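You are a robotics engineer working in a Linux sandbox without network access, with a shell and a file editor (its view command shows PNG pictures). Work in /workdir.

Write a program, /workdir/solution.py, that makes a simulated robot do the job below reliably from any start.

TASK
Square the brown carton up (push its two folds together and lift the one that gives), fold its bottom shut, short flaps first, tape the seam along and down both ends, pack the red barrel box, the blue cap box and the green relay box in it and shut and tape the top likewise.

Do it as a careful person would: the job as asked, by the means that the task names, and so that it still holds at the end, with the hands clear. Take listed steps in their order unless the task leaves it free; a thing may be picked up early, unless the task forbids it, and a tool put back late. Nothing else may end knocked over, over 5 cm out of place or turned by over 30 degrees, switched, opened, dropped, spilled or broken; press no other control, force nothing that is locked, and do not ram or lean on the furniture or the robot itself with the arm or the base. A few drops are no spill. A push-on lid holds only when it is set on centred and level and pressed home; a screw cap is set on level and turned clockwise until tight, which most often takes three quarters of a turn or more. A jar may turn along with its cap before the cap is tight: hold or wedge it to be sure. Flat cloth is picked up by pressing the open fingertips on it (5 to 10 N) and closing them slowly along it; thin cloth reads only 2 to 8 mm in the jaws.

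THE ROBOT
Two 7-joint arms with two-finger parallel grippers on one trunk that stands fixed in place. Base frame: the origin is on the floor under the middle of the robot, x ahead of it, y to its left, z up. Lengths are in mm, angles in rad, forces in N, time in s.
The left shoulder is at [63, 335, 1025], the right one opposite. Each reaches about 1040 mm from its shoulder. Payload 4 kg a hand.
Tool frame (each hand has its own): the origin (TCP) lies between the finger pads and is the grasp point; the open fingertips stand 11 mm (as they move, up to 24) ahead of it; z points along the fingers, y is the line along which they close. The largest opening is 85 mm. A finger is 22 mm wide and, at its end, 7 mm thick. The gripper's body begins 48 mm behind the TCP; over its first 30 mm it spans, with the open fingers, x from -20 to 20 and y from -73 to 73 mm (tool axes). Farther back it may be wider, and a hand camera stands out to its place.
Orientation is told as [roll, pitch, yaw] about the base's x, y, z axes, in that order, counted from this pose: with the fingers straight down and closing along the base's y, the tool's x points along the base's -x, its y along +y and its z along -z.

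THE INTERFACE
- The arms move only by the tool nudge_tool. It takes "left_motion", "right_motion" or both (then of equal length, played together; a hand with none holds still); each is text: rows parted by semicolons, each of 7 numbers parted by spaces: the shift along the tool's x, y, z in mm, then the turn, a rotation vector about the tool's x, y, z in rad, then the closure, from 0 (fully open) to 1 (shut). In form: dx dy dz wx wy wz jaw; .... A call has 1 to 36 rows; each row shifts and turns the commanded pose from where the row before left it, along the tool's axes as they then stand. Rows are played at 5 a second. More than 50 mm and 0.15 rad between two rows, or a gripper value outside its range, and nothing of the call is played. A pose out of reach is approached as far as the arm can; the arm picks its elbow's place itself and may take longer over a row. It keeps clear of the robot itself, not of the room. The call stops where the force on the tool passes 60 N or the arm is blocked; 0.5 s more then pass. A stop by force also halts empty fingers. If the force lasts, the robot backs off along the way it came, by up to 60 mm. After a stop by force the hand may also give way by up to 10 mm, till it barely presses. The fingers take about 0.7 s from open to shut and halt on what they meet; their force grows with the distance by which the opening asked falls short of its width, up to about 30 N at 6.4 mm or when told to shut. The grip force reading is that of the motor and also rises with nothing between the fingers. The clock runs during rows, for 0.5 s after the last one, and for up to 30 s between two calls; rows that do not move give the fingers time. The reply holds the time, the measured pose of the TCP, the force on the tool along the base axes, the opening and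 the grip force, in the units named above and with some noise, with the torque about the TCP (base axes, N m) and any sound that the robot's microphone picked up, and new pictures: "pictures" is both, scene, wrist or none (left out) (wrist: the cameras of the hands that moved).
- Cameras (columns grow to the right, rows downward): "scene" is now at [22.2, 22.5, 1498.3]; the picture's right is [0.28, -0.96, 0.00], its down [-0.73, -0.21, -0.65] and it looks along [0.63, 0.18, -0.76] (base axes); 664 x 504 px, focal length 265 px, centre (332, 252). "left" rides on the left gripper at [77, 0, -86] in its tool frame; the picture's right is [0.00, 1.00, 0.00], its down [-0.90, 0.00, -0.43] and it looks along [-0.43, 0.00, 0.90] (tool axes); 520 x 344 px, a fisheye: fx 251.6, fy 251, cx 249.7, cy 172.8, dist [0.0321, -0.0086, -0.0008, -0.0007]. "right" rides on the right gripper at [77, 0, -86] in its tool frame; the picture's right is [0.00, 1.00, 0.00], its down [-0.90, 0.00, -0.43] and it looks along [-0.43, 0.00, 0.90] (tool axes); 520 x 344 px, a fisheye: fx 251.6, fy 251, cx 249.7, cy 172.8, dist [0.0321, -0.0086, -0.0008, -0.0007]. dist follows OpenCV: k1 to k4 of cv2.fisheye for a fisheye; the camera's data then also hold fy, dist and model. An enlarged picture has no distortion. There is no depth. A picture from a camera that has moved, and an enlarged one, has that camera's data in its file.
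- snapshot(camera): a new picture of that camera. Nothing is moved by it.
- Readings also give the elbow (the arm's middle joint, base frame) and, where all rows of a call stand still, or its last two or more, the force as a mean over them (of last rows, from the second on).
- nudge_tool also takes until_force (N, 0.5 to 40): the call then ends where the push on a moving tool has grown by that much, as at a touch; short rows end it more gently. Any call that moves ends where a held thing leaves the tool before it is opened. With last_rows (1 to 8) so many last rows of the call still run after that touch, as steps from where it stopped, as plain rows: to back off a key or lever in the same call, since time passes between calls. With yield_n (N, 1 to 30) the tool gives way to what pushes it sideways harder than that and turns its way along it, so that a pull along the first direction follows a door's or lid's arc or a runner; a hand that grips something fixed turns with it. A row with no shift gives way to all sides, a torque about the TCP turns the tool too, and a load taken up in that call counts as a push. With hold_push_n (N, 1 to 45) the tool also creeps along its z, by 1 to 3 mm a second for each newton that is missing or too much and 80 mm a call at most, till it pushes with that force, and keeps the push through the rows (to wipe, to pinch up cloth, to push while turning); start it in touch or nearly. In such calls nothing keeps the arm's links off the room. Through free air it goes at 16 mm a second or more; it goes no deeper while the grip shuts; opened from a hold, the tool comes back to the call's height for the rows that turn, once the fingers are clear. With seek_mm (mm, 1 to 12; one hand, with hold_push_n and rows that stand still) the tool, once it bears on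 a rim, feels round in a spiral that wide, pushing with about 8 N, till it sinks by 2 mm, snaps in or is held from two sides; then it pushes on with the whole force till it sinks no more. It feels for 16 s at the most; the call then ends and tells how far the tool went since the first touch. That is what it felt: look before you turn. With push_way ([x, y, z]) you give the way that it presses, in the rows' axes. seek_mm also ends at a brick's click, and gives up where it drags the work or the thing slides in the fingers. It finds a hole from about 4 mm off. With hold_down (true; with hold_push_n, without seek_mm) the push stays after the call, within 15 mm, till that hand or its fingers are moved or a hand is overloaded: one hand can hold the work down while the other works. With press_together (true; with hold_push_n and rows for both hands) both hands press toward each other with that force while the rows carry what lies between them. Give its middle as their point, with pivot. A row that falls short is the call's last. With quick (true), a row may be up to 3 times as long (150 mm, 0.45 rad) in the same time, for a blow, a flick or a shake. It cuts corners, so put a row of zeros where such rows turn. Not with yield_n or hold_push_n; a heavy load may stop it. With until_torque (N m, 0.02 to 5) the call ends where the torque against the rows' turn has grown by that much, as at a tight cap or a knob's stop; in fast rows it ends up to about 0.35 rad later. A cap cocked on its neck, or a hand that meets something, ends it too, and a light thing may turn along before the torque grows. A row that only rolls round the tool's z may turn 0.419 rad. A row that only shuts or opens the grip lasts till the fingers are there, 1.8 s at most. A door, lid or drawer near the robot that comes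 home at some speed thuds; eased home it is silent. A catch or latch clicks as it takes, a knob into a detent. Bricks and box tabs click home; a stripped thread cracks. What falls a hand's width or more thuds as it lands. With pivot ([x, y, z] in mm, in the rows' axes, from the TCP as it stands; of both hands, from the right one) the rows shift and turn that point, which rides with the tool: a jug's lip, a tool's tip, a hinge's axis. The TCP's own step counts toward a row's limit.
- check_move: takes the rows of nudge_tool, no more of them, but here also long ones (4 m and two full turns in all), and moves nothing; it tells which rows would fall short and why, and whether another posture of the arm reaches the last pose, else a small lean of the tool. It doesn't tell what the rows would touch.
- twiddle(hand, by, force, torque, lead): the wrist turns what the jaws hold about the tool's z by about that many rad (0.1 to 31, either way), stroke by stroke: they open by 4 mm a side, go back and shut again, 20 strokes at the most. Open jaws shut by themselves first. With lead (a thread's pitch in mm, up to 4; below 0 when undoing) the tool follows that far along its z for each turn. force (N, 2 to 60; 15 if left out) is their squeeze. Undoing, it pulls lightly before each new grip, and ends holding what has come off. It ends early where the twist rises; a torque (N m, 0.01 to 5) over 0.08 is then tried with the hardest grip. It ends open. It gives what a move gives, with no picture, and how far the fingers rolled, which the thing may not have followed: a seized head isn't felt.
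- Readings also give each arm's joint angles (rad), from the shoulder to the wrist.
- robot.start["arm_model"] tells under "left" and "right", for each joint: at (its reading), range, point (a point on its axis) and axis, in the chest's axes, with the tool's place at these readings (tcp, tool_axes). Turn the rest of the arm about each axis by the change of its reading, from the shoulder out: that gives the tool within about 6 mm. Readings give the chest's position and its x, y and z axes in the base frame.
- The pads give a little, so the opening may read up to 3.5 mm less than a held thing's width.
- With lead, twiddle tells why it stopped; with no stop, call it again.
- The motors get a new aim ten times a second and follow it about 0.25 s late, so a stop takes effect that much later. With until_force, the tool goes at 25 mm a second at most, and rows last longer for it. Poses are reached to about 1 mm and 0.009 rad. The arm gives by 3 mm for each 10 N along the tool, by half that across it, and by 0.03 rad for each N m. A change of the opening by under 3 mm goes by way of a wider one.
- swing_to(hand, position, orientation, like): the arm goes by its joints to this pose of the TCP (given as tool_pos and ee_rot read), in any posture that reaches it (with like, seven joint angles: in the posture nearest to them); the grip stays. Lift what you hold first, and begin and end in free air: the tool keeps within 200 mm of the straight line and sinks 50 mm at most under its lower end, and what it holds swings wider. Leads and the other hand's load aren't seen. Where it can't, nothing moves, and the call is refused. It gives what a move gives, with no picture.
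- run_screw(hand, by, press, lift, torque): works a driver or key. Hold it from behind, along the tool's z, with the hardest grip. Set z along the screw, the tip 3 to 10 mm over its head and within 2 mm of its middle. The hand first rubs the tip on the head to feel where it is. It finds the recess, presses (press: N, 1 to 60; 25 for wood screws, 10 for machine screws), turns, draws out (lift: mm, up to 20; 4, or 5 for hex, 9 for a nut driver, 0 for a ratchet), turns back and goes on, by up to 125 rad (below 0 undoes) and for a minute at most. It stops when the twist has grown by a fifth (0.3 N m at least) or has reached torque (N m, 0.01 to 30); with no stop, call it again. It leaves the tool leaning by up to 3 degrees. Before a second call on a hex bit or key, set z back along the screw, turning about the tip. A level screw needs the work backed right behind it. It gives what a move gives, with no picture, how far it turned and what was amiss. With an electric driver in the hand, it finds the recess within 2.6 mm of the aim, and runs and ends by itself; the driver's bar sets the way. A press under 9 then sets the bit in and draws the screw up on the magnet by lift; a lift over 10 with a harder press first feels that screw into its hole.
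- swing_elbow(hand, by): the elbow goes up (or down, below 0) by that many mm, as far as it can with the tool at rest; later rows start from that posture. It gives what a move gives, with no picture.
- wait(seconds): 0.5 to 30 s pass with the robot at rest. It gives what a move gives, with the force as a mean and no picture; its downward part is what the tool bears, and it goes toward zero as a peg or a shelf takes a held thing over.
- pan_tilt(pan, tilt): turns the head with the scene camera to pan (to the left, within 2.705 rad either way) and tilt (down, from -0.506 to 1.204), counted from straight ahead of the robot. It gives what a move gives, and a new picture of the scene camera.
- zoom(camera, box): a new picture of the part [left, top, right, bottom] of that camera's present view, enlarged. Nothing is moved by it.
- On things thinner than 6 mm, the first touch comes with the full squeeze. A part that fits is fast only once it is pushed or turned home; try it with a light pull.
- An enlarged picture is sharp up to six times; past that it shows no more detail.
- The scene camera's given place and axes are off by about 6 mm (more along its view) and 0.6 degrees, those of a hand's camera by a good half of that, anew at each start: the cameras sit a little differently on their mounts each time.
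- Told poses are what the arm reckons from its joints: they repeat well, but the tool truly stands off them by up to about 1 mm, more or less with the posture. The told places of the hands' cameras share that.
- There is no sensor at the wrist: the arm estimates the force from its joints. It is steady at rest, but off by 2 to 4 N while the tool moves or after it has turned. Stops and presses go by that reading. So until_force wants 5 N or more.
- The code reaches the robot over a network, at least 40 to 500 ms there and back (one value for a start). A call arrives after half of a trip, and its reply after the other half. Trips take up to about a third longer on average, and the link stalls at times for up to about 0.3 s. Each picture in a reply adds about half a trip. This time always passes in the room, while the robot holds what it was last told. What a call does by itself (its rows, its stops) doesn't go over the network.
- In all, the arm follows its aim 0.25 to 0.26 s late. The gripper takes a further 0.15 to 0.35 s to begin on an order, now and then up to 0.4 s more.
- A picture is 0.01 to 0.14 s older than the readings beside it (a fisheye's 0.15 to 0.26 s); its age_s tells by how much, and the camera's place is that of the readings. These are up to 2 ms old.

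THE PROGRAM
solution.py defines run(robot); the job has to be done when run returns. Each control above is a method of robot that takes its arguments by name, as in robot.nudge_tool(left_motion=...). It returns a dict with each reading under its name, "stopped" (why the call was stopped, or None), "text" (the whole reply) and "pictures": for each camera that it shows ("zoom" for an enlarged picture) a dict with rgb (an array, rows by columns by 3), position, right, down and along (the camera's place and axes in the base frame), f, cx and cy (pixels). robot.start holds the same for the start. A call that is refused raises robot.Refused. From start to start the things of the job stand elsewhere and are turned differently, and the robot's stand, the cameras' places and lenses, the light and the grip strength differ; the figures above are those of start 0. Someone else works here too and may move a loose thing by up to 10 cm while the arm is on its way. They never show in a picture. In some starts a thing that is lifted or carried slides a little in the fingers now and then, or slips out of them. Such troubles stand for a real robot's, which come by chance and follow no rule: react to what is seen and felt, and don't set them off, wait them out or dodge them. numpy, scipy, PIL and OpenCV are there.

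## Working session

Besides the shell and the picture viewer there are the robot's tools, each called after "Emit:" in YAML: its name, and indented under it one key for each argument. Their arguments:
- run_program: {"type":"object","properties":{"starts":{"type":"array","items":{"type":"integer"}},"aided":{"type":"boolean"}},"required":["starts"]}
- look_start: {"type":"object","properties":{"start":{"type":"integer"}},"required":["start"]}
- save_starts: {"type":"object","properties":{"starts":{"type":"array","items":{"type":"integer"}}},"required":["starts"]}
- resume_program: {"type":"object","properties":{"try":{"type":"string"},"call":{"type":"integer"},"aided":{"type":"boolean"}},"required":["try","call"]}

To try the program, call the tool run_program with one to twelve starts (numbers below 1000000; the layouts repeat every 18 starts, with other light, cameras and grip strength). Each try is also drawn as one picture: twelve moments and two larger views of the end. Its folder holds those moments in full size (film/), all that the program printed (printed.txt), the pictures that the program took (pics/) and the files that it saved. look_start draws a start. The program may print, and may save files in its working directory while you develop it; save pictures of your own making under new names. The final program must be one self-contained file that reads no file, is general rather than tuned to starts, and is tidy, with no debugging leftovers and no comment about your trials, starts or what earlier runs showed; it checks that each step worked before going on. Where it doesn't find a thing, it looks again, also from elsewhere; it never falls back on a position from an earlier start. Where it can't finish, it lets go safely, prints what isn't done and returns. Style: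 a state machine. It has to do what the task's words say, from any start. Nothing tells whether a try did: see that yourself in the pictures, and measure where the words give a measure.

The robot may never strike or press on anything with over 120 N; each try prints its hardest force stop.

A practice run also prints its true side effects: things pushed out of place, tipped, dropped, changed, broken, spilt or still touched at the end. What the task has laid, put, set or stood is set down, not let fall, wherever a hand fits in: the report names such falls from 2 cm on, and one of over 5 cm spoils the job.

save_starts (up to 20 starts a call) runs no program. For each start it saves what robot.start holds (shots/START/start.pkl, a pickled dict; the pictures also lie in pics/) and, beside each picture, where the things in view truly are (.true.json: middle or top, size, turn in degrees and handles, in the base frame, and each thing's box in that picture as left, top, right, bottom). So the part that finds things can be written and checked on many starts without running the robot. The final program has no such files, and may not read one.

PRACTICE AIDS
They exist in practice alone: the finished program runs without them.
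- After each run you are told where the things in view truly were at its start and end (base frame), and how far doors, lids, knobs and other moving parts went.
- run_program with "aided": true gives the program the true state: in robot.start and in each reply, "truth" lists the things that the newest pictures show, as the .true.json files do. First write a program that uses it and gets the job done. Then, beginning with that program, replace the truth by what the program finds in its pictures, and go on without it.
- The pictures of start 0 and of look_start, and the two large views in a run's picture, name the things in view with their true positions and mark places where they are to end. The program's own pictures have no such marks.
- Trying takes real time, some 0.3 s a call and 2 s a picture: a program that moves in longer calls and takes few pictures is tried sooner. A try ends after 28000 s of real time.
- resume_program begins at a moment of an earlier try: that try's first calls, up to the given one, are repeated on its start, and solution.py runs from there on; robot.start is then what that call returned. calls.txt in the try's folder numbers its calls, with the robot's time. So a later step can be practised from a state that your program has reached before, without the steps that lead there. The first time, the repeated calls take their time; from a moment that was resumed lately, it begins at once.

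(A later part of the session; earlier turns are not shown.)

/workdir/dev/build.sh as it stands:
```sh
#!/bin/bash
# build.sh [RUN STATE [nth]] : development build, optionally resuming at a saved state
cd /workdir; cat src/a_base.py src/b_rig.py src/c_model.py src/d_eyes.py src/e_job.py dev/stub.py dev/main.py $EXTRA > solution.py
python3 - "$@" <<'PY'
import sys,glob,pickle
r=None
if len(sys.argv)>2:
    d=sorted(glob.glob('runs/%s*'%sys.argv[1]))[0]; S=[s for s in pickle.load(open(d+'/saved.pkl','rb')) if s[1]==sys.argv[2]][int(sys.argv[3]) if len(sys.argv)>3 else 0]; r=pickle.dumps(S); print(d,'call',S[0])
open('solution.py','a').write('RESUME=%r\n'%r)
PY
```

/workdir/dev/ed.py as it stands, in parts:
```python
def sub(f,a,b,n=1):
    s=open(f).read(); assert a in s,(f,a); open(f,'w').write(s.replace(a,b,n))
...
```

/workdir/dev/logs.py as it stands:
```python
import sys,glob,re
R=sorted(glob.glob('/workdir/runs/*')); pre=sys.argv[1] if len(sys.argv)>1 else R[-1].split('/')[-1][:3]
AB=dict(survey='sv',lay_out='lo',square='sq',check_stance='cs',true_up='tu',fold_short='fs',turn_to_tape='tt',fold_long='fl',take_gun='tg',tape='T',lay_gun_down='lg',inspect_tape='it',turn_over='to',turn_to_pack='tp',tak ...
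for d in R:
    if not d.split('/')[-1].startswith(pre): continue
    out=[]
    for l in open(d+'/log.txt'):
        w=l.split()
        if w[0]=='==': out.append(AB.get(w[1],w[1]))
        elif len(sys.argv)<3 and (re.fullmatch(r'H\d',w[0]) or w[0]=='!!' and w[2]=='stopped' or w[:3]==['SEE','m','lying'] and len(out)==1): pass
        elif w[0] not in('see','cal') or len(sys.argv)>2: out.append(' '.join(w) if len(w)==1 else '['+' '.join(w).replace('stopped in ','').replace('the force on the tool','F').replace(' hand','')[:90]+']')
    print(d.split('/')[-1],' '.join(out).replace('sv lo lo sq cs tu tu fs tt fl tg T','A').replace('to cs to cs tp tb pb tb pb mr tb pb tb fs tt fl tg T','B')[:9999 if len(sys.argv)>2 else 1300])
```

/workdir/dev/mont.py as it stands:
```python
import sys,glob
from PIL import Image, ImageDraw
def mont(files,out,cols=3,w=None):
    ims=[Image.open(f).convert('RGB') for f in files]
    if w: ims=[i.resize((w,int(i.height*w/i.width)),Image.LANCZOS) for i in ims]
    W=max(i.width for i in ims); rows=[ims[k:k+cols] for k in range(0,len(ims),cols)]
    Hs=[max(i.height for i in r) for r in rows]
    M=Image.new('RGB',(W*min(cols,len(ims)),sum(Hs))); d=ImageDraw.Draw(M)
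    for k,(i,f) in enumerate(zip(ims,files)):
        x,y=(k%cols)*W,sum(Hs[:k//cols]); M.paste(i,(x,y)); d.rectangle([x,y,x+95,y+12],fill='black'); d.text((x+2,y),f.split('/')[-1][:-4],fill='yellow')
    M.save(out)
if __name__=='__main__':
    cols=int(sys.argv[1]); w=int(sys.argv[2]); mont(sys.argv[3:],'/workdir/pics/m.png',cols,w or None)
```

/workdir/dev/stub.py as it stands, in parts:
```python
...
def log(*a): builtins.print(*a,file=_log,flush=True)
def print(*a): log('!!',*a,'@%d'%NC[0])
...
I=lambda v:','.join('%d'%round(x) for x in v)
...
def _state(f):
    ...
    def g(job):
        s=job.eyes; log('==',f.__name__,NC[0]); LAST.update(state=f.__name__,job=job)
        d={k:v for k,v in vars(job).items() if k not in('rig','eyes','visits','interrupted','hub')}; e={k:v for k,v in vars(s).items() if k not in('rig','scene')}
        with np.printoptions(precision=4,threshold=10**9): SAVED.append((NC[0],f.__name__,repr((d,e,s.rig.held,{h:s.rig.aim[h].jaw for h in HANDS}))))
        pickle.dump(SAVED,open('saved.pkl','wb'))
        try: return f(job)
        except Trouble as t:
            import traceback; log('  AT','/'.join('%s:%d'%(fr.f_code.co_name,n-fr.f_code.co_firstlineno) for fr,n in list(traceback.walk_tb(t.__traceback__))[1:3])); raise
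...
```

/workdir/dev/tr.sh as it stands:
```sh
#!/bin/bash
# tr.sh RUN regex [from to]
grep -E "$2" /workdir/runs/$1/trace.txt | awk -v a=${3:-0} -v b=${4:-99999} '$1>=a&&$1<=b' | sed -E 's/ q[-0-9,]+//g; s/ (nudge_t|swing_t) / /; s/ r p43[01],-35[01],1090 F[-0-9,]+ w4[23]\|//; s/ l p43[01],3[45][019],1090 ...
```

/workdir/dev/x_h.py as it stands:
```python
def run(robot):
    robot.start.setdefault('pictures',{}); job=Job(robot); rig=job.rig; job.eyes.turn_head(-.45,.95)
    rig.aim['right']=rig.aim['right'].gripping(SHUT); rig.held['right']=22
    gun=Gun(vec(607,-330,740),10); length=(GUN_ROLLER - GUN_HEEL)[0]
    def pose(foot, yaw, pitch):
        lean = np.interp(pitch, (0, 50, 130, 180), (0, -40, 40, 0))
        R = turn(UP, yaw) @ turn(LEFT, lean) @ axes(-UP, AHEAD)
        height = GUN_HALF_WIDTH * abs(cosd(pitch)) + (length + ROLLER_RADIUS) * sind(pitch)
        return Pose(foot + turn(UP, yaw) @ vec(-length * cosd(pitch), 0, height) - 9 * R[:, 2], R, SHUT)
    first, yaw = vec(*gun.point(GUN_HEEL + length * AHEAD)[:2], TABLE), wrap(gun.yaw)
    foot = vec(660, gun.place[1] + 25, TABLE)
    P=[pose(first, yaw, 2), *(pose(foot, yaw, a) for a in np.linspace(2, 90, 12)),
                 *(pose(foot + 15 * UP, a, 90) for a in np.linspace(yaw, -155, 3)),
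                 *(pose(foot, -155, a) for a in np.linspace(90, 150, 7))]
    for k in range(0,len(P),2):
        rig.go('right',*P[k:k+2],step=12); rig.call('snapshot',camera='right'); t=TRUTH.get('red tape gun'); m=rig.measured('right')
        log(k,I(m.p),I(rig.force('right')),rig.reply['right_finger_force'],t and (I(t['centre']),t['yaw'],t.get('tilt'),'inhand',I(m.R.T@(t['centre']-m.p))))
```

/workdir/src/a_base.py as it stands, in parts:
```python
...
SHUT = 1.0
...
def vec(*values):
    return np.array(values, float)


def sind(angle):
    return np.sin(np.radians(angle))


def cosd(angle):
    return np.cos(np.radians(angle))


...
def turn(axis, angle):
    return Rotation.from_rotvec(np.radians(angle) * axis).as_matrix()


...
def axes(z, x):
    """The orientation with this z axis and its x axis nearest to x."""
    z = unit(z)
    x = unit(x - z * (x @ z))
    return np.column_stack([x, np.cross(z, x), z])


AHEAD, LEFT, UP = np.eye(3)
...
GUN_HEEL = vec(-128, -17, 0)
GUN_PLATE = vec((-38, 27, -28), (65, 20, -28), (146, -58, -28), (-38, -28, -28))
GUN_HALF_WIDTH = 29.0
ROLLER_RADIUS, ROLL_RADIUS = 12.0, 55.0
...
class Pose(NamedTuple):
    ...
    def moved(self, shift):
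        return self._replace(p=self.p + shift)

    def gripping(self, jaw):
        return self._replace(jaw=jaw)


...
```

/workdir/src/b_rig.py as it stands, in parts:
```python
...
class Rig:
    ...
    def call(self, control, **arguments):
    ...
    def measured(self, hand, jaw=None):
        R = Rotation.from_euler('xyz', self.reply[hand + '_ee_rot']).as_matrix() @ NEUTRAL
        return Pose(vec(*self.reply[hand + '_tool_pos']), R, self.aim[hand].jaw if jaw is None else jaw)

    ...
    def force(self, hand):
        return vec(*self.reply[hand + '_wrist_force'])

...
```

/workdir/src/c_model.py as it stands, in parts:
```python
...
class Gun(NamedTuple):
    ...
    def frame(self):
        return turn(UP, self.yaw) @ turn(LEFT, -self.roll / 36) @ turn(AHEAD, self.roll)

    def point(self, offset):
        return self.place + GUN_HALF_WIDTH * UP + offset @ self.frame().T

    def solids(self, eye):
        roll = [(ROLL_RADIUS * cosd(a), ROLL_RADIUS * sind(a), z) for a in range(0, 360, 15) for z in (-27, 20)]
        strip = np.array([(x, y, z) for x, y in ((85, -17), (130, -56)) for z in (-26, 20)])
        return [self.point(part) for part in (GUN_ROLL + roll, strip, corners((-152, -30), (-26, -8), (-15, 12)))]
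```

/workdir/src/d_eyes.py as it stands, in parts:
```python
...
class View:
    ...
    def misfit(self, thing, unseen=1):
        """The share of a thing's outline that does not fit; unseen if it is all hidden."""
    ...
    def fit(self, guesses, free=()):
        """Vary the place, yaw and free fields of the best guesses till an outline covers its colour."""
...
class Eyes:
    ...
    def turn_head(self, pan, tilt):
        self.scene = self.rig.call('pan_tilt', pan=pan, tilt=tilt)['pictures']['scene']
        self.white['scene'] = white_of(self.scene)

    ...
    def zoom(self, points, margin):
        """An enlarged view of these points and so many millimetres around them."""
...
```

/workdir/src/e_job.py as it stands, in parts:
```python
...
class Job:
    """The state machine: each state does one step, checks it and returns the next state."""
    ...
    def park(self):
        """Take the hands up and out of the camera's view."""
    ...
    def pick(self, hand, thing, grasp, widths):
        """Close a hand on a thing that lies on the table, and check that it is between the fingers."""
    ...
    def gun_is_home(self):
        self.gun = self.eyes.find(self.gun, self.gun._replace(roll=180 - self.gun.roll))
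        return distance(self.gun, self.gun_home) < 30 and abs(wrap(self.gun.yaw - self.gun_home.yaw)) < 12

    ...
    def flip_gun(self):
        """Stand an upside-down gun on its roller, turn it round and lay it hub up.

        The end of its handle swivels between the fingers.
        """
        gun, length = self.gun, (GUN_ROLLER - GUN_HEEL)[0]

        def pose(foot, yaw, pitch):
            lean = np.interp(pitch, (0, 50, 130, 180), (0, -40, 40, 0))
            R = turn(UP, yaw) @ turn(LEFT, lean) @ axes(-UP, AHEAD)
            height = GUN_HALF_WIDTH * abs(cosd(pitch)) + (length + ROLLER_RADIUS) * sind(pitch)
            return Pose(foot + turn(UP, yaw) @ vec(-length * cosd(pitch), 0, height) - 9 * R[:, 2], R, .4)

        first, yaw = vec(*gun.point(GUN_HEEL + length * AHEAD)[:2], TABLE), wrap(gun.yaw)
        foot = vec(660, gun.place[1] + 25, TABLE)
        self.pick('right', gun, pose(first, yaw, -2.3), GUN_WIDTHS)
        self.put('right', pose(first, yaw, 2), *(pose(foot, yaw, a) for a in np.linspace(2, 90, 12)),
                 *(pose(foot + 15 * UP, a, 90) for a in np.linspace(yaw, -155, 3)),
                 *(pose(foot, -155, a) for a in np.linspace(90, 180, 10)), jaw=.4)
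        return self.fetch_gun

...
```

View /workdir/pics/m.png

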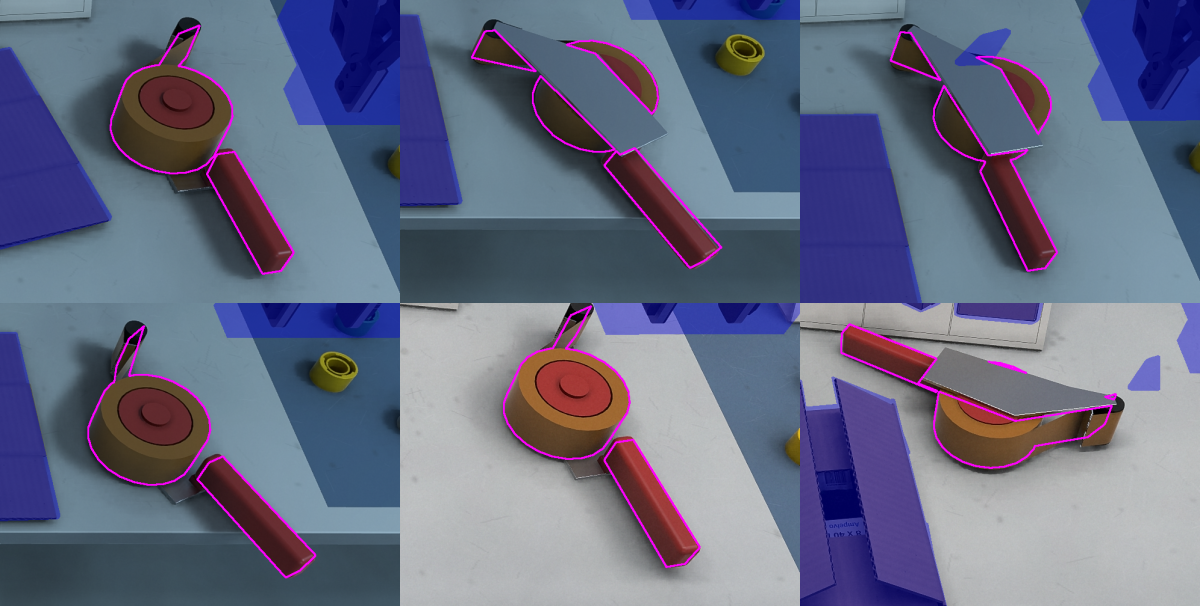

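```bash
cd /workdir && cat dev/ed.py; python3 - <<'EOF'
exec(open('/workdir/dev/ed.py').read())
sub(M,"turn(LEFT, -self.roll / 36)","turn(LEFT, -3.3 * bool(self.roll))")
sub(M,"self.place + GUN_HALF_WIDTH * UP + offset","self.place + (GUN_HALF_WIDTH - 8 * bool(self.roll)) * UP + offset")
sub(M,"for x, y in ((85, -17), (130, -56)) for z in (-26, 20)])","for x, y in ((65, 29), (145, -40), (141, -63)) for z in (-27, 20)])")
sub(M,"(-26, -8), (-15, 12))","(-26, -8), (-17, 13))")
sub(A,"vec((-38, 27, -28), (65, 20, -28), (146, -58, -28), (-38, -28, -28))","vec((-38, 27, -28), (70, 23, -28), (153, -56, -28), (-38, -34, -28))")
sub(J,"""            lean = np.interp(pitch, (0, 50, 130, 180), (0, -40, 40, 0))
            R = turn(UP, yaw) @ turn(LEFT, lean) @ axes(-UP, AHEAD)
            height = GUN_HALF_WIDTH * abs(cosd(pitch)) + (length + ROLLER_RADIUS) * sind(pitch)
""","""            lean = np.interp(pitch, (0, 55, 125, 180), (0, -42, 42, 0))
            R = turn(UP, yaw) @ turn(LEFT, lean) @ axes(-UP, AHEAD)
            height = (GUN_HALF_WIDTH * abs(cosd(pitch)) + (length + ROLLER_RADIUS) * sind(pitch)
                      + np.interp(pitch, (45, 70, 120, 160), (0, 45, 45, 0)))
""")
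sub(J,"pose(foot + 15 * UP, a, 90)","pose(foot, a, 90)")
sub(J,'''Stand an upside-down gun on its roller, turn it round and lay it hub up.

        The end of its handle swivels between the fingers.''','''Lift an upside-down gun by the end of its handle, turn it round and lay it hub up.

        The handle swivels between the fingers.''')
EOF
cat > /tmp/t3.py <<'EOF'
s=open('/tmp/t2.py').read(); exec(s[:s.index('P=None')])
for run,m,v,t,e in D:
    f=v.fit([t]); print(run,t.roll,I([*(f.place-t.place)[:2],f.yaw-t.yaw]),'%.2f'%v.misfit(f))
EOF
python3 /tmp/t3.py | tail -12; sed -i 's/g.moved(11\*UP)/g.moved(7*UP)/' dev/x_g.py; cat > dev/x_g.py <<'EOF'


def lay_out(self):
    self.park(); self.gun_is_home(); self.to_do=[]
    if not self.gun.roll:
        self.pick=lambda h,t,g,w: Job.pick(self,h,t,g.moved(8*UP),w)
        try: self.flip_gun()
        finally: del self.pick
    return self.fetch_gun
Job.square=_state(lay_out)
EOF
cat dev/sim.py | head -70; EXTRA=dev/x_g.py dev/build.sh
```

```text
def sub(f,a,b,n=1):
    s=open(f).read(); assert a in s,(f,a); open(f,'w').write(s.replace(a,b,n))
A='/workdir/src/a_base.py'; B='/workdir/src/b_rig.py'; M='/workdir/src/c_model.py'; E='/workdir/src/d_eyes.py'; J='/workdir/src/e_job.py'; S='/workdir/dev/stub.py'
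053_start10 0 -1,0,0 0.12
053_start10 180 -1,0,-1 0.13
053_start10 180 0,-1,0 0.10
053_start10 0 -1,0,0 0.12
051_start15 0 0,-1,0 0.12
051_start15 180 -1,-3,-1 0.20
053_start0 0 -2,0,0 0.13
053_start7 0 2,2,1 0.13
051_start14 0 0,2,0 0.11
051_start14 0 -1,0,1 0.13
051_start5 0 1,1,0 0.12
051_start9 0 1,2,0 0.13
"""offline kinematic run of the job on all layouts: python3 dev/sim.py [layouts]"""
import sys,os,pickle,json,glob,traceback,numpy as np
os.chdir('/tmp'); W='/workdir/'
ns={}
for f in ('src/a_base.py','src/b_rig.py','src/c_model.py','src/d_eyes.py','src/e_job.py'): exec(compile(open(W+f).read(),W+f,'exec'),ns)
globals().update({k:v for k,v in ns.items() if not k.startswith('__') and k!='print'})
NAMES={'red':'red barrel box','blue':'blue cap box','green':'green relay box','orange and red':'red tape gun'}
def layout(s):
    T={}
    for f in glob.glob(W+f'shots/{s}/pics/*.true.json'):
        d=json.load(open(f)); d=d if isinstance(d,list) else d.get('things',d)
        for t in d: T[t['name']]=t
    T.setdefault('brown carton',dict(centre=[500,50,742],yaw=-90))
    g={0:(609,-331),1:(509,-331),8:(509,-331),15:(609,-381),16:(559,-381)}.get(s)
    if g: T['red tape gun']=dict(centre=[*g,769],yaw=10)
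    T.setdefault('leaflet',dict(centre=[T['red tape gun']['centre'][0]+285,-60,873],yaw=-85))
    return T
BODY=np.array([(0,0,10,15),(0,45,-50,28),(0,-45,-50,28),(82,0,-100,22),(-42,0,-104,20),(0,0,-130,42),(0,0,-220,42),(0,0,-309,48)],float)
def where():
    f=sys._getframe()
    while 'e_job' not in f.f_code.co_filename: f=f.f_back
    return str(f.f_lineno)
class Fake:
    class Refused(Exception): pass
    def __init__(s,n):
        s.o=pickle.load(open(W+f'shots/{n}/start.pkl','rb')); s.start=dict(s.o); s.LAYOUT=layout(n); s.A={h:Arm(h,s.o) for h in HANDS}
        s.q={h:np.array(s.o[h+'_joint angles']) for h in HANDS}; s.P={h:Pose(np.array(s.o[h+'_tool_pos']),Rotation.from_euler('xyz',s.o[h+'_ee_rot']).as_matrix()@NEUTRAL,0) for h in HANDS}; s.m={}; s.state=''; s.ne=0
    def out(s):
        for h in HANDS: s.o[h+'_tool_pos']=list(s.P[h].p); s.o[h+'_ee_rot']=list(Rotation.from_matrix(s.P[h].R@NEUTRAL).as_euler('xyz')); s.o[h+'_joint angles']=list(s.q[h])
        return dict(s.o,stopped=None,text='heard: snap',time_s=0)
    def rec(s,k,v):
        if v<s.m.get(k,(1e9,))[0]: s.m[k]=(v,s.state+':'+where())
    def check(s):
        B={}; T=s.LAYOUT; g=np.array(T['red tape gun']['centre'])
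        for h in HANDS:
            p,R,P,_=s.A[h].forward(s.q[h]); B[h]=np.vstack([np.c_[p+BODY[:,:3]@R.T,BODY[:,3]],np.c_[np.linspace(P[5],P[3],6),np.full(6,48)]])
            s.rec('j6'+h[0],s.q[h][5]*100); [s.rec('lim%d%s'%(i+1,h[0]),100*(s.A[h].limits[1][i]-abs(s.q[h][i]))) for i in (4,5,6)]; s.rec('far',733-s.A[h].stretch(Pose(p,R,0))); s.rec('near',s.A[h].stretch(Pose(p,R,0))-243)
            s.rec('table',(B[h][3:,2]-B[h][3:,3]-TABLE).min())
        s.rec('gap',(np.linalg.norm(B['left'][:,None,:3]-B['right'][:,:3],axis=2)-B['left'][:,None,3]-B['right'][:,3]).min())
        s.rec('wall',(g[1]+916-B['left'][:,1]-B['left'][:,3]).min()); A=np.vstack(list(B.values()))
        if s.job.rig.held['right']: G=R@GUN_HAND.T; A=np.vstack([A,np.r_[p+G@(GUN_ROLL-GUN_GRIP),58],np.r_[p+G@(vec(-145,-17,0)-GUN_GRIP),15]]); s.rec('handle_x',A[-1,0])
        L=(A[:,:3]-T['leaflet']['centre'])@turn(UP,T['leaflet']['yaw']+90); u=np.clip((L[:,0]+97)*.451+(L[:,2]+133)*.892,0,297)
        s.rec('leaf',(np.linalg.norm(L-np.c_[u*.451-97,np.clip(L[:,1],-210,210),u*.892-133],axis=1)-A[:,3]).min())
    def nudge_tool(s,**kw):
        rows={h:[np.array(r.split(),float) for r in kw[h+'_motion'].split(';')] for h in HANDS if h+'_motion' in kw}
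        for i in range(len(list(rows.values())[0])):
            for h in rows:
                r=rows[h][i]; p,R,_=s.P[h]; assert np.linalg.norm(r[:3])<=50 and np.linalg.norm(r[3:6])<=.15
                s.P[h]=Pose(p+R@r[:3],R@Rotation.from_rotvec(r[3:6]).as_matrix(),0); s.q[h]=s.A[h].follow(s.q[h],s.P[h])
            s.check()
        return s.out()
    def swing_to(s,hand,position,orientation,like):
        s.P[hand]=Pose(np.array(position),Rotation.from_euler('xyz',orientation).as_matrix()@NEUTRAL,0); q=s.A[hand].follow(np.array(like),s.P[hand]); assert q is not None,'swing'
        for x in np.linspace(s.q[hand],q,8): s.q[hand]=x; s.check()
        return s.out()
    def swing_elbow(s,hand,by):
        s.ne+=1; q=s.A[hand].posture(s.P[hand])
        if s.q[hand][5]<0: q[4:]=np.radians(wrap(np.degrees(q[4:])*(1,-1,1)+(180,0,180)))
        q=s.A[hand].follow(.75*q+.25*s.q[hand],s.P[hand])
        if q is not None: s.q[hand]=q
        return s.out()
    def __getattr__(s,n): return lambda **kw: s.out()
class FakeView:
    def contrast(s,*a): return 1
    def colours_at(s,p): return np.ones(p.shape)*vec(3,1,3)[:,None,None]
class FakeEyes(Eyes):
    def sight_tips(s,h): return None
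    def calibrate(s,S): pass
    def note_drawings(s): pass
    def confirm(s,t): pass
```

```bash
cd /workdir && sed -i 's/(45, 70, 120, 160)/(45, 70, 110, 135)/' src/e_job.py && EXTRA=dev/x_g.py dev/build.sh
```

```text
(no output)
```

Emit:
run_program:
  starts: [25,0,3]
  aided: true

```text
start 25: the program ran to its end; ended at 291 s after 128 calls; force stops 0; side effects: none; picture: runs/055_start25/film.png
truly, at the start (base frame, mm): brown carton middle [490.0, -68.0, 742.0], turned -98.0 degrees; red barrel box middle [333.0, 208.0, 755.0], turned 59.0 degrees; brown carton inside top [448.0, -62.0, 818.0], turned -98.0 degrees; blue cap box middle [597.0, 111.0, 758.0], turned -18.0 degrees; green relay box middle [452.0, 251.0, 756.0], turned -124.0 degrees; brown carton back wall middle [469.0, -216.0, 751.0], turned to 178.0 degrees (shut 90.0, open 0.0); brown carton back top flap middle [555.0, -228.0, 751.0], turned to 0.0 degrees (shut 90.0, open 0.0); brown carton front top flap middle [575.0, -79.0, 742.0], turned to 0.0 degrees (shut 90.0, open 0.0); brown carton back bottom flap middle [384.0, -204.0, 751.0], turned to 0.0 degrees (shut 90.0, open 0.0); brown carton left wall middle [494.0, -33.0, 748.0], turned to 2.0 degrees (shut 90.0, open 0.0); brown carton left top flap middle [576.0, -44.0, 748.0], turned to 0.0 degrees (shut 90.0, open 0.0); brown carton front bottom flap middle [404.0, -56.0, 742.0], turned to 0.0 degrees (shut 90.0, open 0.0); brown carton left bottom flap middle [413.0, -22.0, 748.0], turned to 0.0 degrees (shut 90.0, open 0.0); leaflet middle [791.0, -39.0, 873.0], turned -85.0 degrees; red tape gun middle [459.0, -431.0, 769.0], turned 10.0 degrees
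truly, at the end (base frame, mm): brown carton middle [507.0, -55.0, 742.0], turned -90.0 degrees; red barrel box middle [333.0, 208.0, 755.0], turned 59.0 degrees; brown carton inside top [465.0, -55.0, 818.0], turned -90.0 degrees; blue cap box middle [597.0, 111.0, 758.0], turned -18.0 degrees; green relay box middle [452.0, 251.0, 756.0], turned -124.0 degrees; red tape gun middle [459.0, -430.0, 769.0], turned 10.0 degrees; brown carton back bottom flap middle [421.0, -205.0, 751.0], turned to 0.0 degrees (shut 90.0, open 0.0); brown carton back wall middle [507.0, -205.0, 751.0], turned to 178.0 degrees (shut 90.0, open 0.0); brown carton back top flap middle [594.0, -205.0, 751.0], turned to 0.0 degrees (shut 90.0, open 0.0)
truly, parts that move: brown carton back wall turns from 90 (shut) to 0 (open) degrees: 178 at the start, 178 to 178 on the way, 178 at the end; brown carton back top flap turns from 90 (shut) to 0 (open) degrees: 0 at the start, 0 to 0 on the way, 0 at the end; brown carton front top flap turns from 90 (shut) to 0 (open) degrees: 0 at the start, 0 to 0.1 on the way, 0.1 at the end; brown carton back bottom flap turns from 90 (shut) to 0 (open) degrees: 0 at the start, 0 to 0 on the way, 0 at the end; brown carton left wall turns from 90 (shut) to 0 (open) degrees: 2 at the start, 2 to 2 on the way, 2 at the end; brown carton left top flap turns from 90 (shut) to 0 (open) degrees: 0 at the start, 0 to 0 on the way, 0 at the end; brown carton front bottom flap turns from 90 (shut) to 0 (open) degrees: 0 at the start, 0 to 0.1 on the way, 0.1 at the end; brown carton left bottom flap turns from 90 (shut) to 0 (open) degrees: 0 at the start, 0 to 0 on the way, 0 at the end

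start 0: the program ran to its end; ended at 251 s after 117 calls; force stops 0; side effects: none; picture: runs/055_start0/film.png
truly, at the start (base frame, mm): brown carton middle [595.0, 85.0, 742.0], turned -90.0 degrees; red barrel box middle [557.0, 268.0, 755.0], turned 126.0 degrees; brown carton inside top [553.0, 85.0, 818.0], turned -90.0 degrees; blue cap box middle [609.0, 408.0, 758.0], turned -42.0 degrees; green relay box middle [746.0, 320.0, 756.0], turned -67.0 degrees; brown carton back bottom flap middle [509.0, -65.0, 751.0], turned to 0.0 degrees (shut 90.0, open 0.0); brown carton front bottom flap middle [509.0, 85.0, 742.0], turned to 0.0 degrees (shut 90.0, open 0.0); brown carton left bottom flap middle [513.0, 120.0, 748.0], turned to 0.0 degrees (shut 90.0, open 0.0); brown carton left wall middle [595.0, 120.0, 748.0], turned to 2.0 degrees (shut 90.0, open 0.0); brown carton back wall middle [595.0, -65.0, 751.0], turned to 178.0 degrees (shut 90.0, open 0.0); brown carton left top flap middle [677.0, 120.0, 748.0], turned to 0.0 degrees (shut 90.0, open 0.0); brown carton front top flap middle [681.0, 85.0, 742.0], turned to 0.0 degrees (shut 90.0, open 0.0); brown carton back top flap middle [681.0, -65.0, 751.0], turned to 0.0 degrees (shut 90.0, open 0.0)
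truly, at the end (base frame, mm): brown carton middle [528.0, 48.0, 742.0], turned -91.0 degrees; red barrel box middle [557.0, 268.0, 755.0], turned 126.0 degrees; brown carton inside top [486.0, 48.0, 818.0], turned -91.0 degrees; blue cap box middle [609.0, 408.0, 758.0], turned -42.0 degrees; green relay box middle [746.0, 320.0, 756.0], turned -67.0 degrees; red tape gun middle [609.0, -331.0, 769.0], turned 10.0 degrees; brown carton right wall middle [526.0, -137.0, 744.0], turned to 2.0 degrees (shut 90.0, open 0.0); brown carton back bottom flap middle [440.0, -101.0, 751.0], turned to 0.0 degrees (shut 90.0, open 0.0); brown carton back wall middle [526.0, -102.0, 751.0], turned to 178.0 degrees (shut 90.0, open 0.0); brown carton left bottom flap middle [446.0, 84.0, 748.0], turned to 0.0 degrees (shut 90.0, open 0.0); wide-bore barrel middle [600.0, -560.0, 752.0], turned -90.0 degrees; brown carton right top flap middle [608.0, -138.0, 744.0], turned to 0.0 degrees (shut 90.0, open 0.0); brown carton left wall middle [528.0, 83.0, 748.0], turned to 2.0 degrees (shut 90.0, open 0.0)
truly, parts that move: brown carton back bottom flap turns from 90 (shut) to 0 (open) degrees: 0 at the start, 0 to 0 on the way, 0 at the end; brown carton front bottom flap turns from 90 (shut) to 0 (open) degrees: 0 at the start, 0 to 0.1 on the way, 0.1 at the end; brown carton left bottom flap turns from 90 (shut) to 0 (open) degrees: 0 at the start, 0 to 0 on the way, 0 at the end; brown carton left wall turns from 90 (shut) to 0 (open) degrees: 2 at the start, 2 to 2 on the way, 2 at the end; brown carton back wall turns from 90 (shut) to 0 (open) degrees: 178 at the start, 178 to 178 on the way, 178 at the end; brown carton left top flap turns from 90 (shut) to 0 (open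) degrees: 0 at the start, 0 to 0 on the way, 0 at the end; brown carton front top flap turns from 90 (shut) to 0 (open) degrees: 0 at the start, 0 to 0.1 on the way, 0.1 at the end; brown carton back top flap turns from 90 (shut) to 0 (open) degrees: 0 at the start, 0 to 0 on the way, 0 at the end

start 3: the program ran to its end; ended at 268 s after 119 calls; force stops 0; side effects: none; picture: runs/055_start3/film.png
truly, at the start (base frame, mm): brown carton middle [538.0, 5.0, 742.0], turned -93.0 degrees; red barrel box middle [413.0, 304.0, 755.0], turned -98.0 degrees; brown carton inside top [496.0, 7.0, 818.0], turned -93.0 degrees; blue cap box middle [616.0, 315.0, 758.0], turned 71.0 degrees; green relay box middle [580.0, 183.0, 756.0], turned -177.0 degrees; brown carton back wall middle [530.0, -145.0, 751.0], turned to 178.0 degrees (shut 90.0, open 0.0); brown carton back top flap middle [617.0, -149.0, 751.0], turned to 0.0 degrees (shut 90.0, open 0.0); brown carton back bottom flap middle [444.0, -141.0, 751.0], turned to 0.0 degrees (shut 90.0, open 0.0); brown carton left wall middle [540.0, 40.0, 748.0], turned to 2.0 degrees (shut 90.0, open 0.0); brown carton front top flap middle [624.0, 1.0, 742.0], turned to 0.0 degrees (shut 90.0, open 0.0); brown carton front bottom flap middle [452.0, 9.0, 742.0], turned to 0.0 degrees (shut 90.0, open 0.0); brown carton left top flap middle [622.0, 36.0, 748.0], turned to 0.0 degrees (shut 90.0, open 0.0); brown carton left bottom flap middle [457.0, 44.0, 748.0], turned to 0.0 degrees (shut 90.0, open 0.0); leaflet middle [857.0, -103.0, 873.0], turned -84.0 degrees; red tape gun middle [559.0, -431.0, 769.0], turned 10.0 degrees
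truly, at the end (base frame, mm): brown carton middle [513.0, -50.0, 742.0], turned -90.0 degrees; red barrel box middle [413.0, 304.0, 755.0], turned -98.0 degrees; brown carton inside top [471.0, -50.0, 818.0], turned -90.0 degrees; blue cap box middle [616.0, 315.0, 758.0], turned 71.0 degrees; green relay box middle [580.0, 183.0, 756.0], turned -177.0 degrees; red tape gun middle [559.0, -431.0, 769.0], turned 10.0 degrees; brown carton back bottom flap middle [426.0, -200.0, 751.0], turned to 0.0 degrees (shut 90.0, open 0.0); brown carton back wall middle [512.0, -200.0, 751.0], turned to 178.0 degrees (shut 90.0, open 0.0); brown carton back top flap middle [599.0, -201.0, 751.0], turned to 0.0 degrees (shut 90.0, open 0.0)
truly, parts that move: brown carton back wall turns from 90 (shut) to 0 (open) degrees: 178 at the start, 178 to 178 on the way, 178 at the end; brown carton back top flap turns from 90 (shut) to 0 (open) degrees: 0 at the start, 0 to 0 on the way, 0 at the end; brown carton back bottom flap turns from 90 (shut) to 0 (open) degrees: 0 at the start, 0 to 0 on the way, 0 at the end; brown carton left wall turns from 90 (shut) to 0 (open) degrees: 2 at the start, 2 to 2 on the way, 2 at the end; brown carton front top flap turns from 90 (shut) to 0 (open) degrees: 0 at the start, 0 to 0.2 on the way, 0.2 at the end; brown carton front bottom flap turns from 90 (shut) to 0 (open) degrees: 0 at the start, 0 to 0.1 on the way, 0.1 at the end; brown carton left top flap turns from 90 (shut) to 0 (open) degrees: 0 at the start, 0 to 0 on the way, 0 at the end; brown carton left bottom flap turns from 90 (shut) to 0 (open) degrees: 0 at the start, 0 to 0 on the way, 0 at the end
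```

```bash
cd /workdir && python3 dev/logs.py 055; for s in 0 3 25; do dev/tr.sh 055_start$s "flip_gun:..\/put" | cut -c1-90; done
```

```text
055_start0 sv lo lo lo flip_gun fg [INHAND red tape 9,-34,-19 tilt 176 @82 fetch_gun:14/put:2 w22] fg flip_gun [SEE c orange 607,-332,9,180 m0.19 e-1,-1,-1] fg [INHAND red tape 10,0,-16 tilt 0 @112 fetch_gun:14/put:2 w22] fg
055_start25 sv lo lo lo flip_gun [AT flip_gun:17/put:4] [AT lay_out:4/g:6] [!! lay_out: the right fell short of its pose @71] rec cs lo [SEE m orange 494,-176,-154,180 m1.00 e-38,309,-179] [SEE m orange 475,-160,-143,180 m1.01 e-57,325,-168] fg [INHAND red tape 10,-34,-19 tilt 177 @89 fetch_gun:14/put:2 w22] fg flip_gun [SEE c orange 459,-432,10,180 m0.17 e-1,-2,0] fg [SEE m orange 523,-410,-40,0 m0.45 e-4,41,-65] [SEE m orange 523,-411,-40,0 m0.45 e-4,40,-65] [INHAND red tape 10,0,-17 tilt 0 @123 fetch_gun:14/put:2 w22] fg
055_start3 sv lo lo lo flip_gun [SEE c orange 560,-431,10,0 m0.18 e1,0,0] [AT flip_gun:17/put:4] [AT lay_out:4/g:6] [!! lay_out: the right fell short of its pose @68] rec cs lo fg [INHAND red tape 9,-34,-17 tilt 177 @83 fetch_gun:14/put:2 w22] fg flip_gun [SEE c orange 560,-432,10,180 m0.19 e1,-2,-1] [AT flip_gun:17/put:4] [!! flip_gun: the right fell short of its pose @101] rec fg [INHAND red tape 9,0,-16 tilt 0 @114 fetch_gun:14/put:2 w22] fg
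64 lay_out:4/flip_gun:17/put:2 t118 r p506,-333,1017 F0,0,-4 w22| C528,48,742 y-91 t0  
65 swing_e lay_out:4/flip_gun:17/put:2 t119 r p505,-333,1017 F0,1,-2 w22| C528,48,742 y-91
66 lay_out:4/flip_gun:17/put:2 t127 r p659,-306,1075 F-2,-1,-4 w22| C528,48,742 y-91 t0  
67 swing_e lay_out:4/flip_gun:17/put:2 t128 r p659,-306,1075 F-1,0,-2 w22| C528,48,742 y-9
68 lay_out:4/flip_gun:17/put:2 t136 r p433,-412,882 F-3,-1,-4 w22| C528,48,742 y-91 t0  
69 lay_out:4/flip_gun:17/put:2 t139 r p417,-420,792 F-10,4,34 w22| C528,48,742 y-91 t0  
70 lay_out:4/flip_gun:17/put:4 t140 r p417,-420,792 F-5,1,0 w52| C528,48,742 y-91 t0  
94 flip_gun:17/put:2 t193 r p505,-332,1016 F0,-2,-6 w22| C528,48,742 y-91 t0  
95 swing_e flip_gun:17/put:2 t195 r p505,-332,1016 F1,-2,-5 w22| C528,48,742 y-91 t0  
96 flip_gun:17/put:2 t203 r p660,-306,1076 F-4,-1,-6 w22| C528,48,742 y-91 t0  
97 swing_e flip_gun:17/put:2 t204 r p660,-306,1075 F-3,0,-6 w22| C528,48,742 y-91 t0  
98 flip_gun:17/put:2 t212 r p432,-412,884 F-5,-3,0 w22| C528,48,742 y-91 t0  
99 flip_gun:17/put:2 t214 r p416,-420,790 F-11,0,30 w22| C528,48,742 y-91 t0  
100 flip_gun:17/put:4 t217 r p416,-420,791 F-5,-1,-4 w52| C528,48,742 y-91 t0  
63 lay_out:4/flip_gun:17/put:2 t126 r p539,-427,1047 F0,0,-5 w22| C513,-50,742 y-90 t0  
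64 swing_e lay_out:4/flip_gun:17/put:2 t128 r p537,-426,1037 F1,0,-8 w22| C513,-50,742 y-9
65 lay_out:4/flip_gun:17/put:2 t136 r p660,-405,1075 F-1,-1,-6 w22| C513,-50,742 y-90 t0  
66 lay_out:4/flip_gun:17/put:2 t144 r p422,-518,838 F-2,-3,-2 w22| C513,-50,742 y-90 t0  
67 lay_out:4/flip_gun:17/put:2 t146 l p429,351,1090 F6,-2,-3 w42| r p419,-520,796 F-8,4,36
68 lay_out:4/flip_gun:17/put:4 t149 r p421,-521,796 F-2,-2,-2 w52| C513,-50,742 y-90 t0  
95 flip_gun:17/put:2 t207 r p540,-429,1048 F0,-1,-3 w22| C513,-50,742 y-90 t0  
96 swing_e flip_gun:17/put:2 t210 r p539,-429,1047 F0,-1,-2 w22| C513,-50,742 y-90 t0  
97 flip_gun:17/put:2 t218 r p661,-407,1075 F-2,0,-5 w22| C513,-50,742 y-90 t0  
98 swing_e flip_gun:17/put:2 t219 r p660,-407,1076 F-3,-1,-5 w22| C513,-50,742 y-90 t0  
99 flip_gun:17/put:2 t227 r p421,-518,839 F-1,-2,0 w22| C513,-50,742 y-90 t0  
100 flip_gun:17/put:2 t229 r p417,-523,793 F-10,-1,29 w22| C513,-50,742 y-90 t0  
101 flip_gun:17/put:4 t232 r p416,-523,794 F-2,-2,-1 w52| C513,-50,742 y-90 t0  
64 lay_out:4/flip_gun:17/put:2 t133 r p522,-430,1032 F0,-1,-5 w22| C507,-55,742 y-90 t0  
65 swing_e lay_out:4/flip_gun:17/put:2 t136 r p522,-430,1032 F0,-1,-4 w22| C507,-55,742 y-
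66 lay_out:4/flip_gun:17/put:2 t144 r p660,-407,1075 F-1,-4,-6 w22| C507,-55,742 y-90 t0  
67 swing_e lay_out:4/flip_gun:17/put:2 t146 r p660,-406,1075 F-1,-3,-6 w22| C507,-55,742 y
68 lay_out:4/flip_gun:17/put:2 t154 r p426,-514,860 F0,-4,-4 w22| C507,-55,742 y-90 t0  
69 swing_e lay_out:4/flip_gun:17/put:2 t155 r p427,-514,860 F1,-4,-5 w22| C507,-55,742 y-9
70 lay_out:4/flip_gun:17/put:2 t157 l p429,351,1090 F0,0,0 w42| r p418,-520,794 F-4,1,34 w
71 lay_out:4/flip_gun:17/put:4 t160 r p418,-519,794 F0,-3,-2 w52| C507,-55,742 y-90 t0  
101 flip_gun:17/put:2 t224 r p523,-431,1031 F-1,-1,-7 w22| C507,-55,742 y-90 t0  
102 swing_e flip_gun:17/put:2 t228 r p524,-431,1031 F-1,-1,-4 w22| C507,-55,742 y-90 t0  
103 flip_gun:17/put:2 t236 r p661,-407,1075 F0,-2,-8 w22| C507,-55,742 y-90 t0  
104 swing_e flip_gun:17/put:2 t237 r p661,-407,1075 F0,-3,-9 w22| C507,-55,742 y-90 t0  
105 flip_gun:17/put:2 t245 r p427,-516,862 F1,-4,-5 w22| C507,-55,742 y-90 t0  
106 swing_e flip_gun:17/put:2 t247 r p427,-516,861 F0,-3,-6 w22| C507,-55,742 y-90 t0  
107 flip_gun:17/put:2 t249 r p416,-522,788 F-7,-4,16 w22| C507,-55,742 y-90 t0  
108 flip_gun:17/put:4 t252 r p416,-522,789 F-2,-4,-4 w52| C507,-55,742 y-90 t0  
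grep: warning: stray \ before /
grep: warning: stray \ before /
grep: warning: stray \ before /
```

```bash
cd /workdir && cat > dev/x_h.py <<'EOF'


def run(robot):
    robot.start.setdefault('pictures',{}); job=Job(robot); rig=job.rig; log(robot.start['text']); job.eyes.turn_head(-.45,.95)
    rig.aim['right']=rig.aim['right'].gripping(SHUT); rig.held['right']=22
    rig.call('snapshot',camera='right'); job.eyes.zoom(rig.aim['right'].p[None]+vec(80,40,0),170); t=TRUTH.get('red tape gun'); m=rig.measured('right')
    log(I(m.p),I(rig.force('right')),t and (I(t['centre']),t['yaw'],t.get('tilt'),'inhand',I(m.R.T@(t['centre']-m.p))))
    log(rig.call('nudge_tool',right_motion='0 0 0 0 0 0 .4')['text'])
EOF
EXTRA=dev/x_h.py dev/build.sh
```

```text
(no output)
```

Emit:
resume_program:
  try: "055_start0"
  call: 69
  aided: true

```text
start 0: the program ran to its end; ended at 142 s after 4 calls; force stops 0; side effects: none; picture: runs/056_start0/film.png
truly, at the start (base frame, mm): brown carton middle [595.0, 85.0, 742.0], turned -90.0 degrees; red barrel box middle [557.0, 268.0, 755.0], turned 126.0 degrees; brown carton inside top [553.0, 85.0, 818.0], turned -90.0 degrees; blue cap box middle [609.0, 408.0, 758.0], turned -42.0 degrees; green relay box middle [746.0, 320.0, 756.0], turned -67.0 degrees; brown carton back bottom flap middle [509.0, -65.0, 751.0], turned to 0.0 degrees (shut 90.0, open 0.0); brown carton front bottom flap middle [509.0, 85.0, 742.0], turned to 0.0 degrees (shut 90.0, open 0.0); brown carton left bottom flap middle [513.0, 120.0, 748.0], turned to 0.0 degrees (shut 90.0, open 0.0); brown carton left wall middle [595.0, 120.0, 748.0], turned to 2.0 degrees (shut 90.0, open 0.0); brown carton back wall middle [595.0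, -65.0, 751.0], turned to 178.0 degrees (shut 90.0, open 0.0); brown carton left top flap middle [677.0, 120.0, 748.0], turned to 0.0 degrees (shut 90.0, open 0.0); brown carton front top flap middle [681.0, 85.0, 742.0], turned to 0.0 degrees (shut 90.0, open 0.0); brown carton back top flap middle [681.0, -65.0, 751.0], turned to 0.0 degrees (shut 90.0, open 0.0)
truly, at the end (base frame, mm): brown carton middle [528.0, 48.0, 742.0], turned -91.0 degrees; red barrel box middle [557.0, 268.0, 755.0], turned 126.0 degrees; brown carton inside top [486.0, 48.0, 818.0], turned -91.0 degrees; blue cap box middle [609.0, 408.0, 758.0], turned -42.0 degrees; green relay box middle [746.0, 320.0, 756.0], turned -67.0 degrees; red tape gun middle [535.0, -384.0, 767.0], turned 26.0 degrees; wide-bore barrel middle [600.0, -560.0, 752.0], turned -90.0 degrees; wide-bore barrel middle [530.0, -630.0, 752.0], turned -10.0 degrees; brown carton right bottom flap middle [443.0, -136.0, 744.0], turned to 0.0 degrees (shut 90.0, open 0.0); brown carton right wall middle [526.0, -137.0, 744.0], turned to 2.0 degrees (shut 90.0, open 0.0); brown carton back bottom flap middle [440.0, -101.0, 751.0], turned to 0.0 degrees (shut 90.0, open 0.0); narrow-bore barrel middle [685.0, -620.0, 752.0], turned -50.0 degrees; brown carton back wall middle [526.0, -102.0, 751.0], turned to 178.0 degrees (shut 90.0, open 0.0); brown carton back top flap middle [612.0, -103.0, 751.0], turned to 0.0 degrees (shut 90.0, open 0.0); brown carton left bottom flap middle [446.0, 84.0, 748.0], turned to 0.0 degrees (shut 90.0, open 0.0); brown carton left wall middle [528.0, 83.0, 748.0], turned to 2.0 degrees (shut 90.0, open 0.0)
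truly, parts that move: brown carton back bottom flap turns from 90 (shut) to 0 (open) degrees: 0 at the start, 0 to 0 on the way, 0 at the end; brown carton front bottom flap turns from 90 (shut) to 0 (open) degrees: 0 at the start, 0 to 0.1 on the way, 0.1 at the end; brown carton left bottom flap turns from 90 (shut) to 0 (open) degrees: 0 at the start, 0 to 0 on the way, 0 at the end; brown carton left wall turns from 90 (shut) to 0 (open) degrees: 2 at the start, 2 to 2 on the way, 2 at the end; brown carton back wall turns from 90 (shut) to 0 (open) degrees: 178 at the start, 178 to 178 on the way, 178 at the end; brown carton left top flap turns from 90 (shut) to 0 (open) degrees: 0 at the start, 0 to 0 on the way, 0 at the end; brown carton front top flap turns from 90 (shut) to 0 (open) degrees: 0 at the start, 0 to 0.1 on the way, 0.1 at the end; brown carton back top flap turns from 90 (shut) to 0 (open) degrees: 0 at the start, 0 to 0 on the way, 0 at the end
```

```bash
cd /workdir && d=$(ls -d runs/056*); grep -v -E "^(left|chest|head)" $d/log.txt | cut -c1-300; python3 dev/mont.py 2 560 $(ls $d/pics/*.png | tail -2)
```

```text
time_s: 138.7
right_tool_pos: [417.3, -419.9, 792.5]
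right_ee_rot: [-0.01, 0.0, 0.445]
right_wrist_force: [-9.9, 3.9, 33.5]
right_ft_torque: [-0.24, -0.63, -0.17]
right_width: 22.1
right_finger_force: 29.9
right_joint angles: [-0.276, 0.562, -0.042, 2.107, 0.065, 0.468, -2.515]
right_elbow: [274.0, -396.1, 1381.1]
right joints allow a turn about the tool's z of: [1.745, -6.283]
417,-420,792 -10,4,34 ('534,-384,767', 26.0, 176, 'inhand', '-121,-18,25')
time_s: 142.3
right_tool_pos: [417.3, -420.2, 791.8]
right_ee_rot: [-0.01, -0.002, 0.445]
right_wrist_force: [-3.8, -1.1, -0.3]
right_mean force: [-3.6, -0.62, 0.27]
right_ft_torque: [0.34, -0.69, -0.26]
right_width: 51.5
right_finger_force: 0.1
right_joint angles: [-0.272, 0.56, -0.037, 2.11, 0.059, 0.463, -2.508]
right_elbow: [273.9, -394.9, 1381.1]
right joints allow a turn about the tool's z of: [1.745, -6.283]
```

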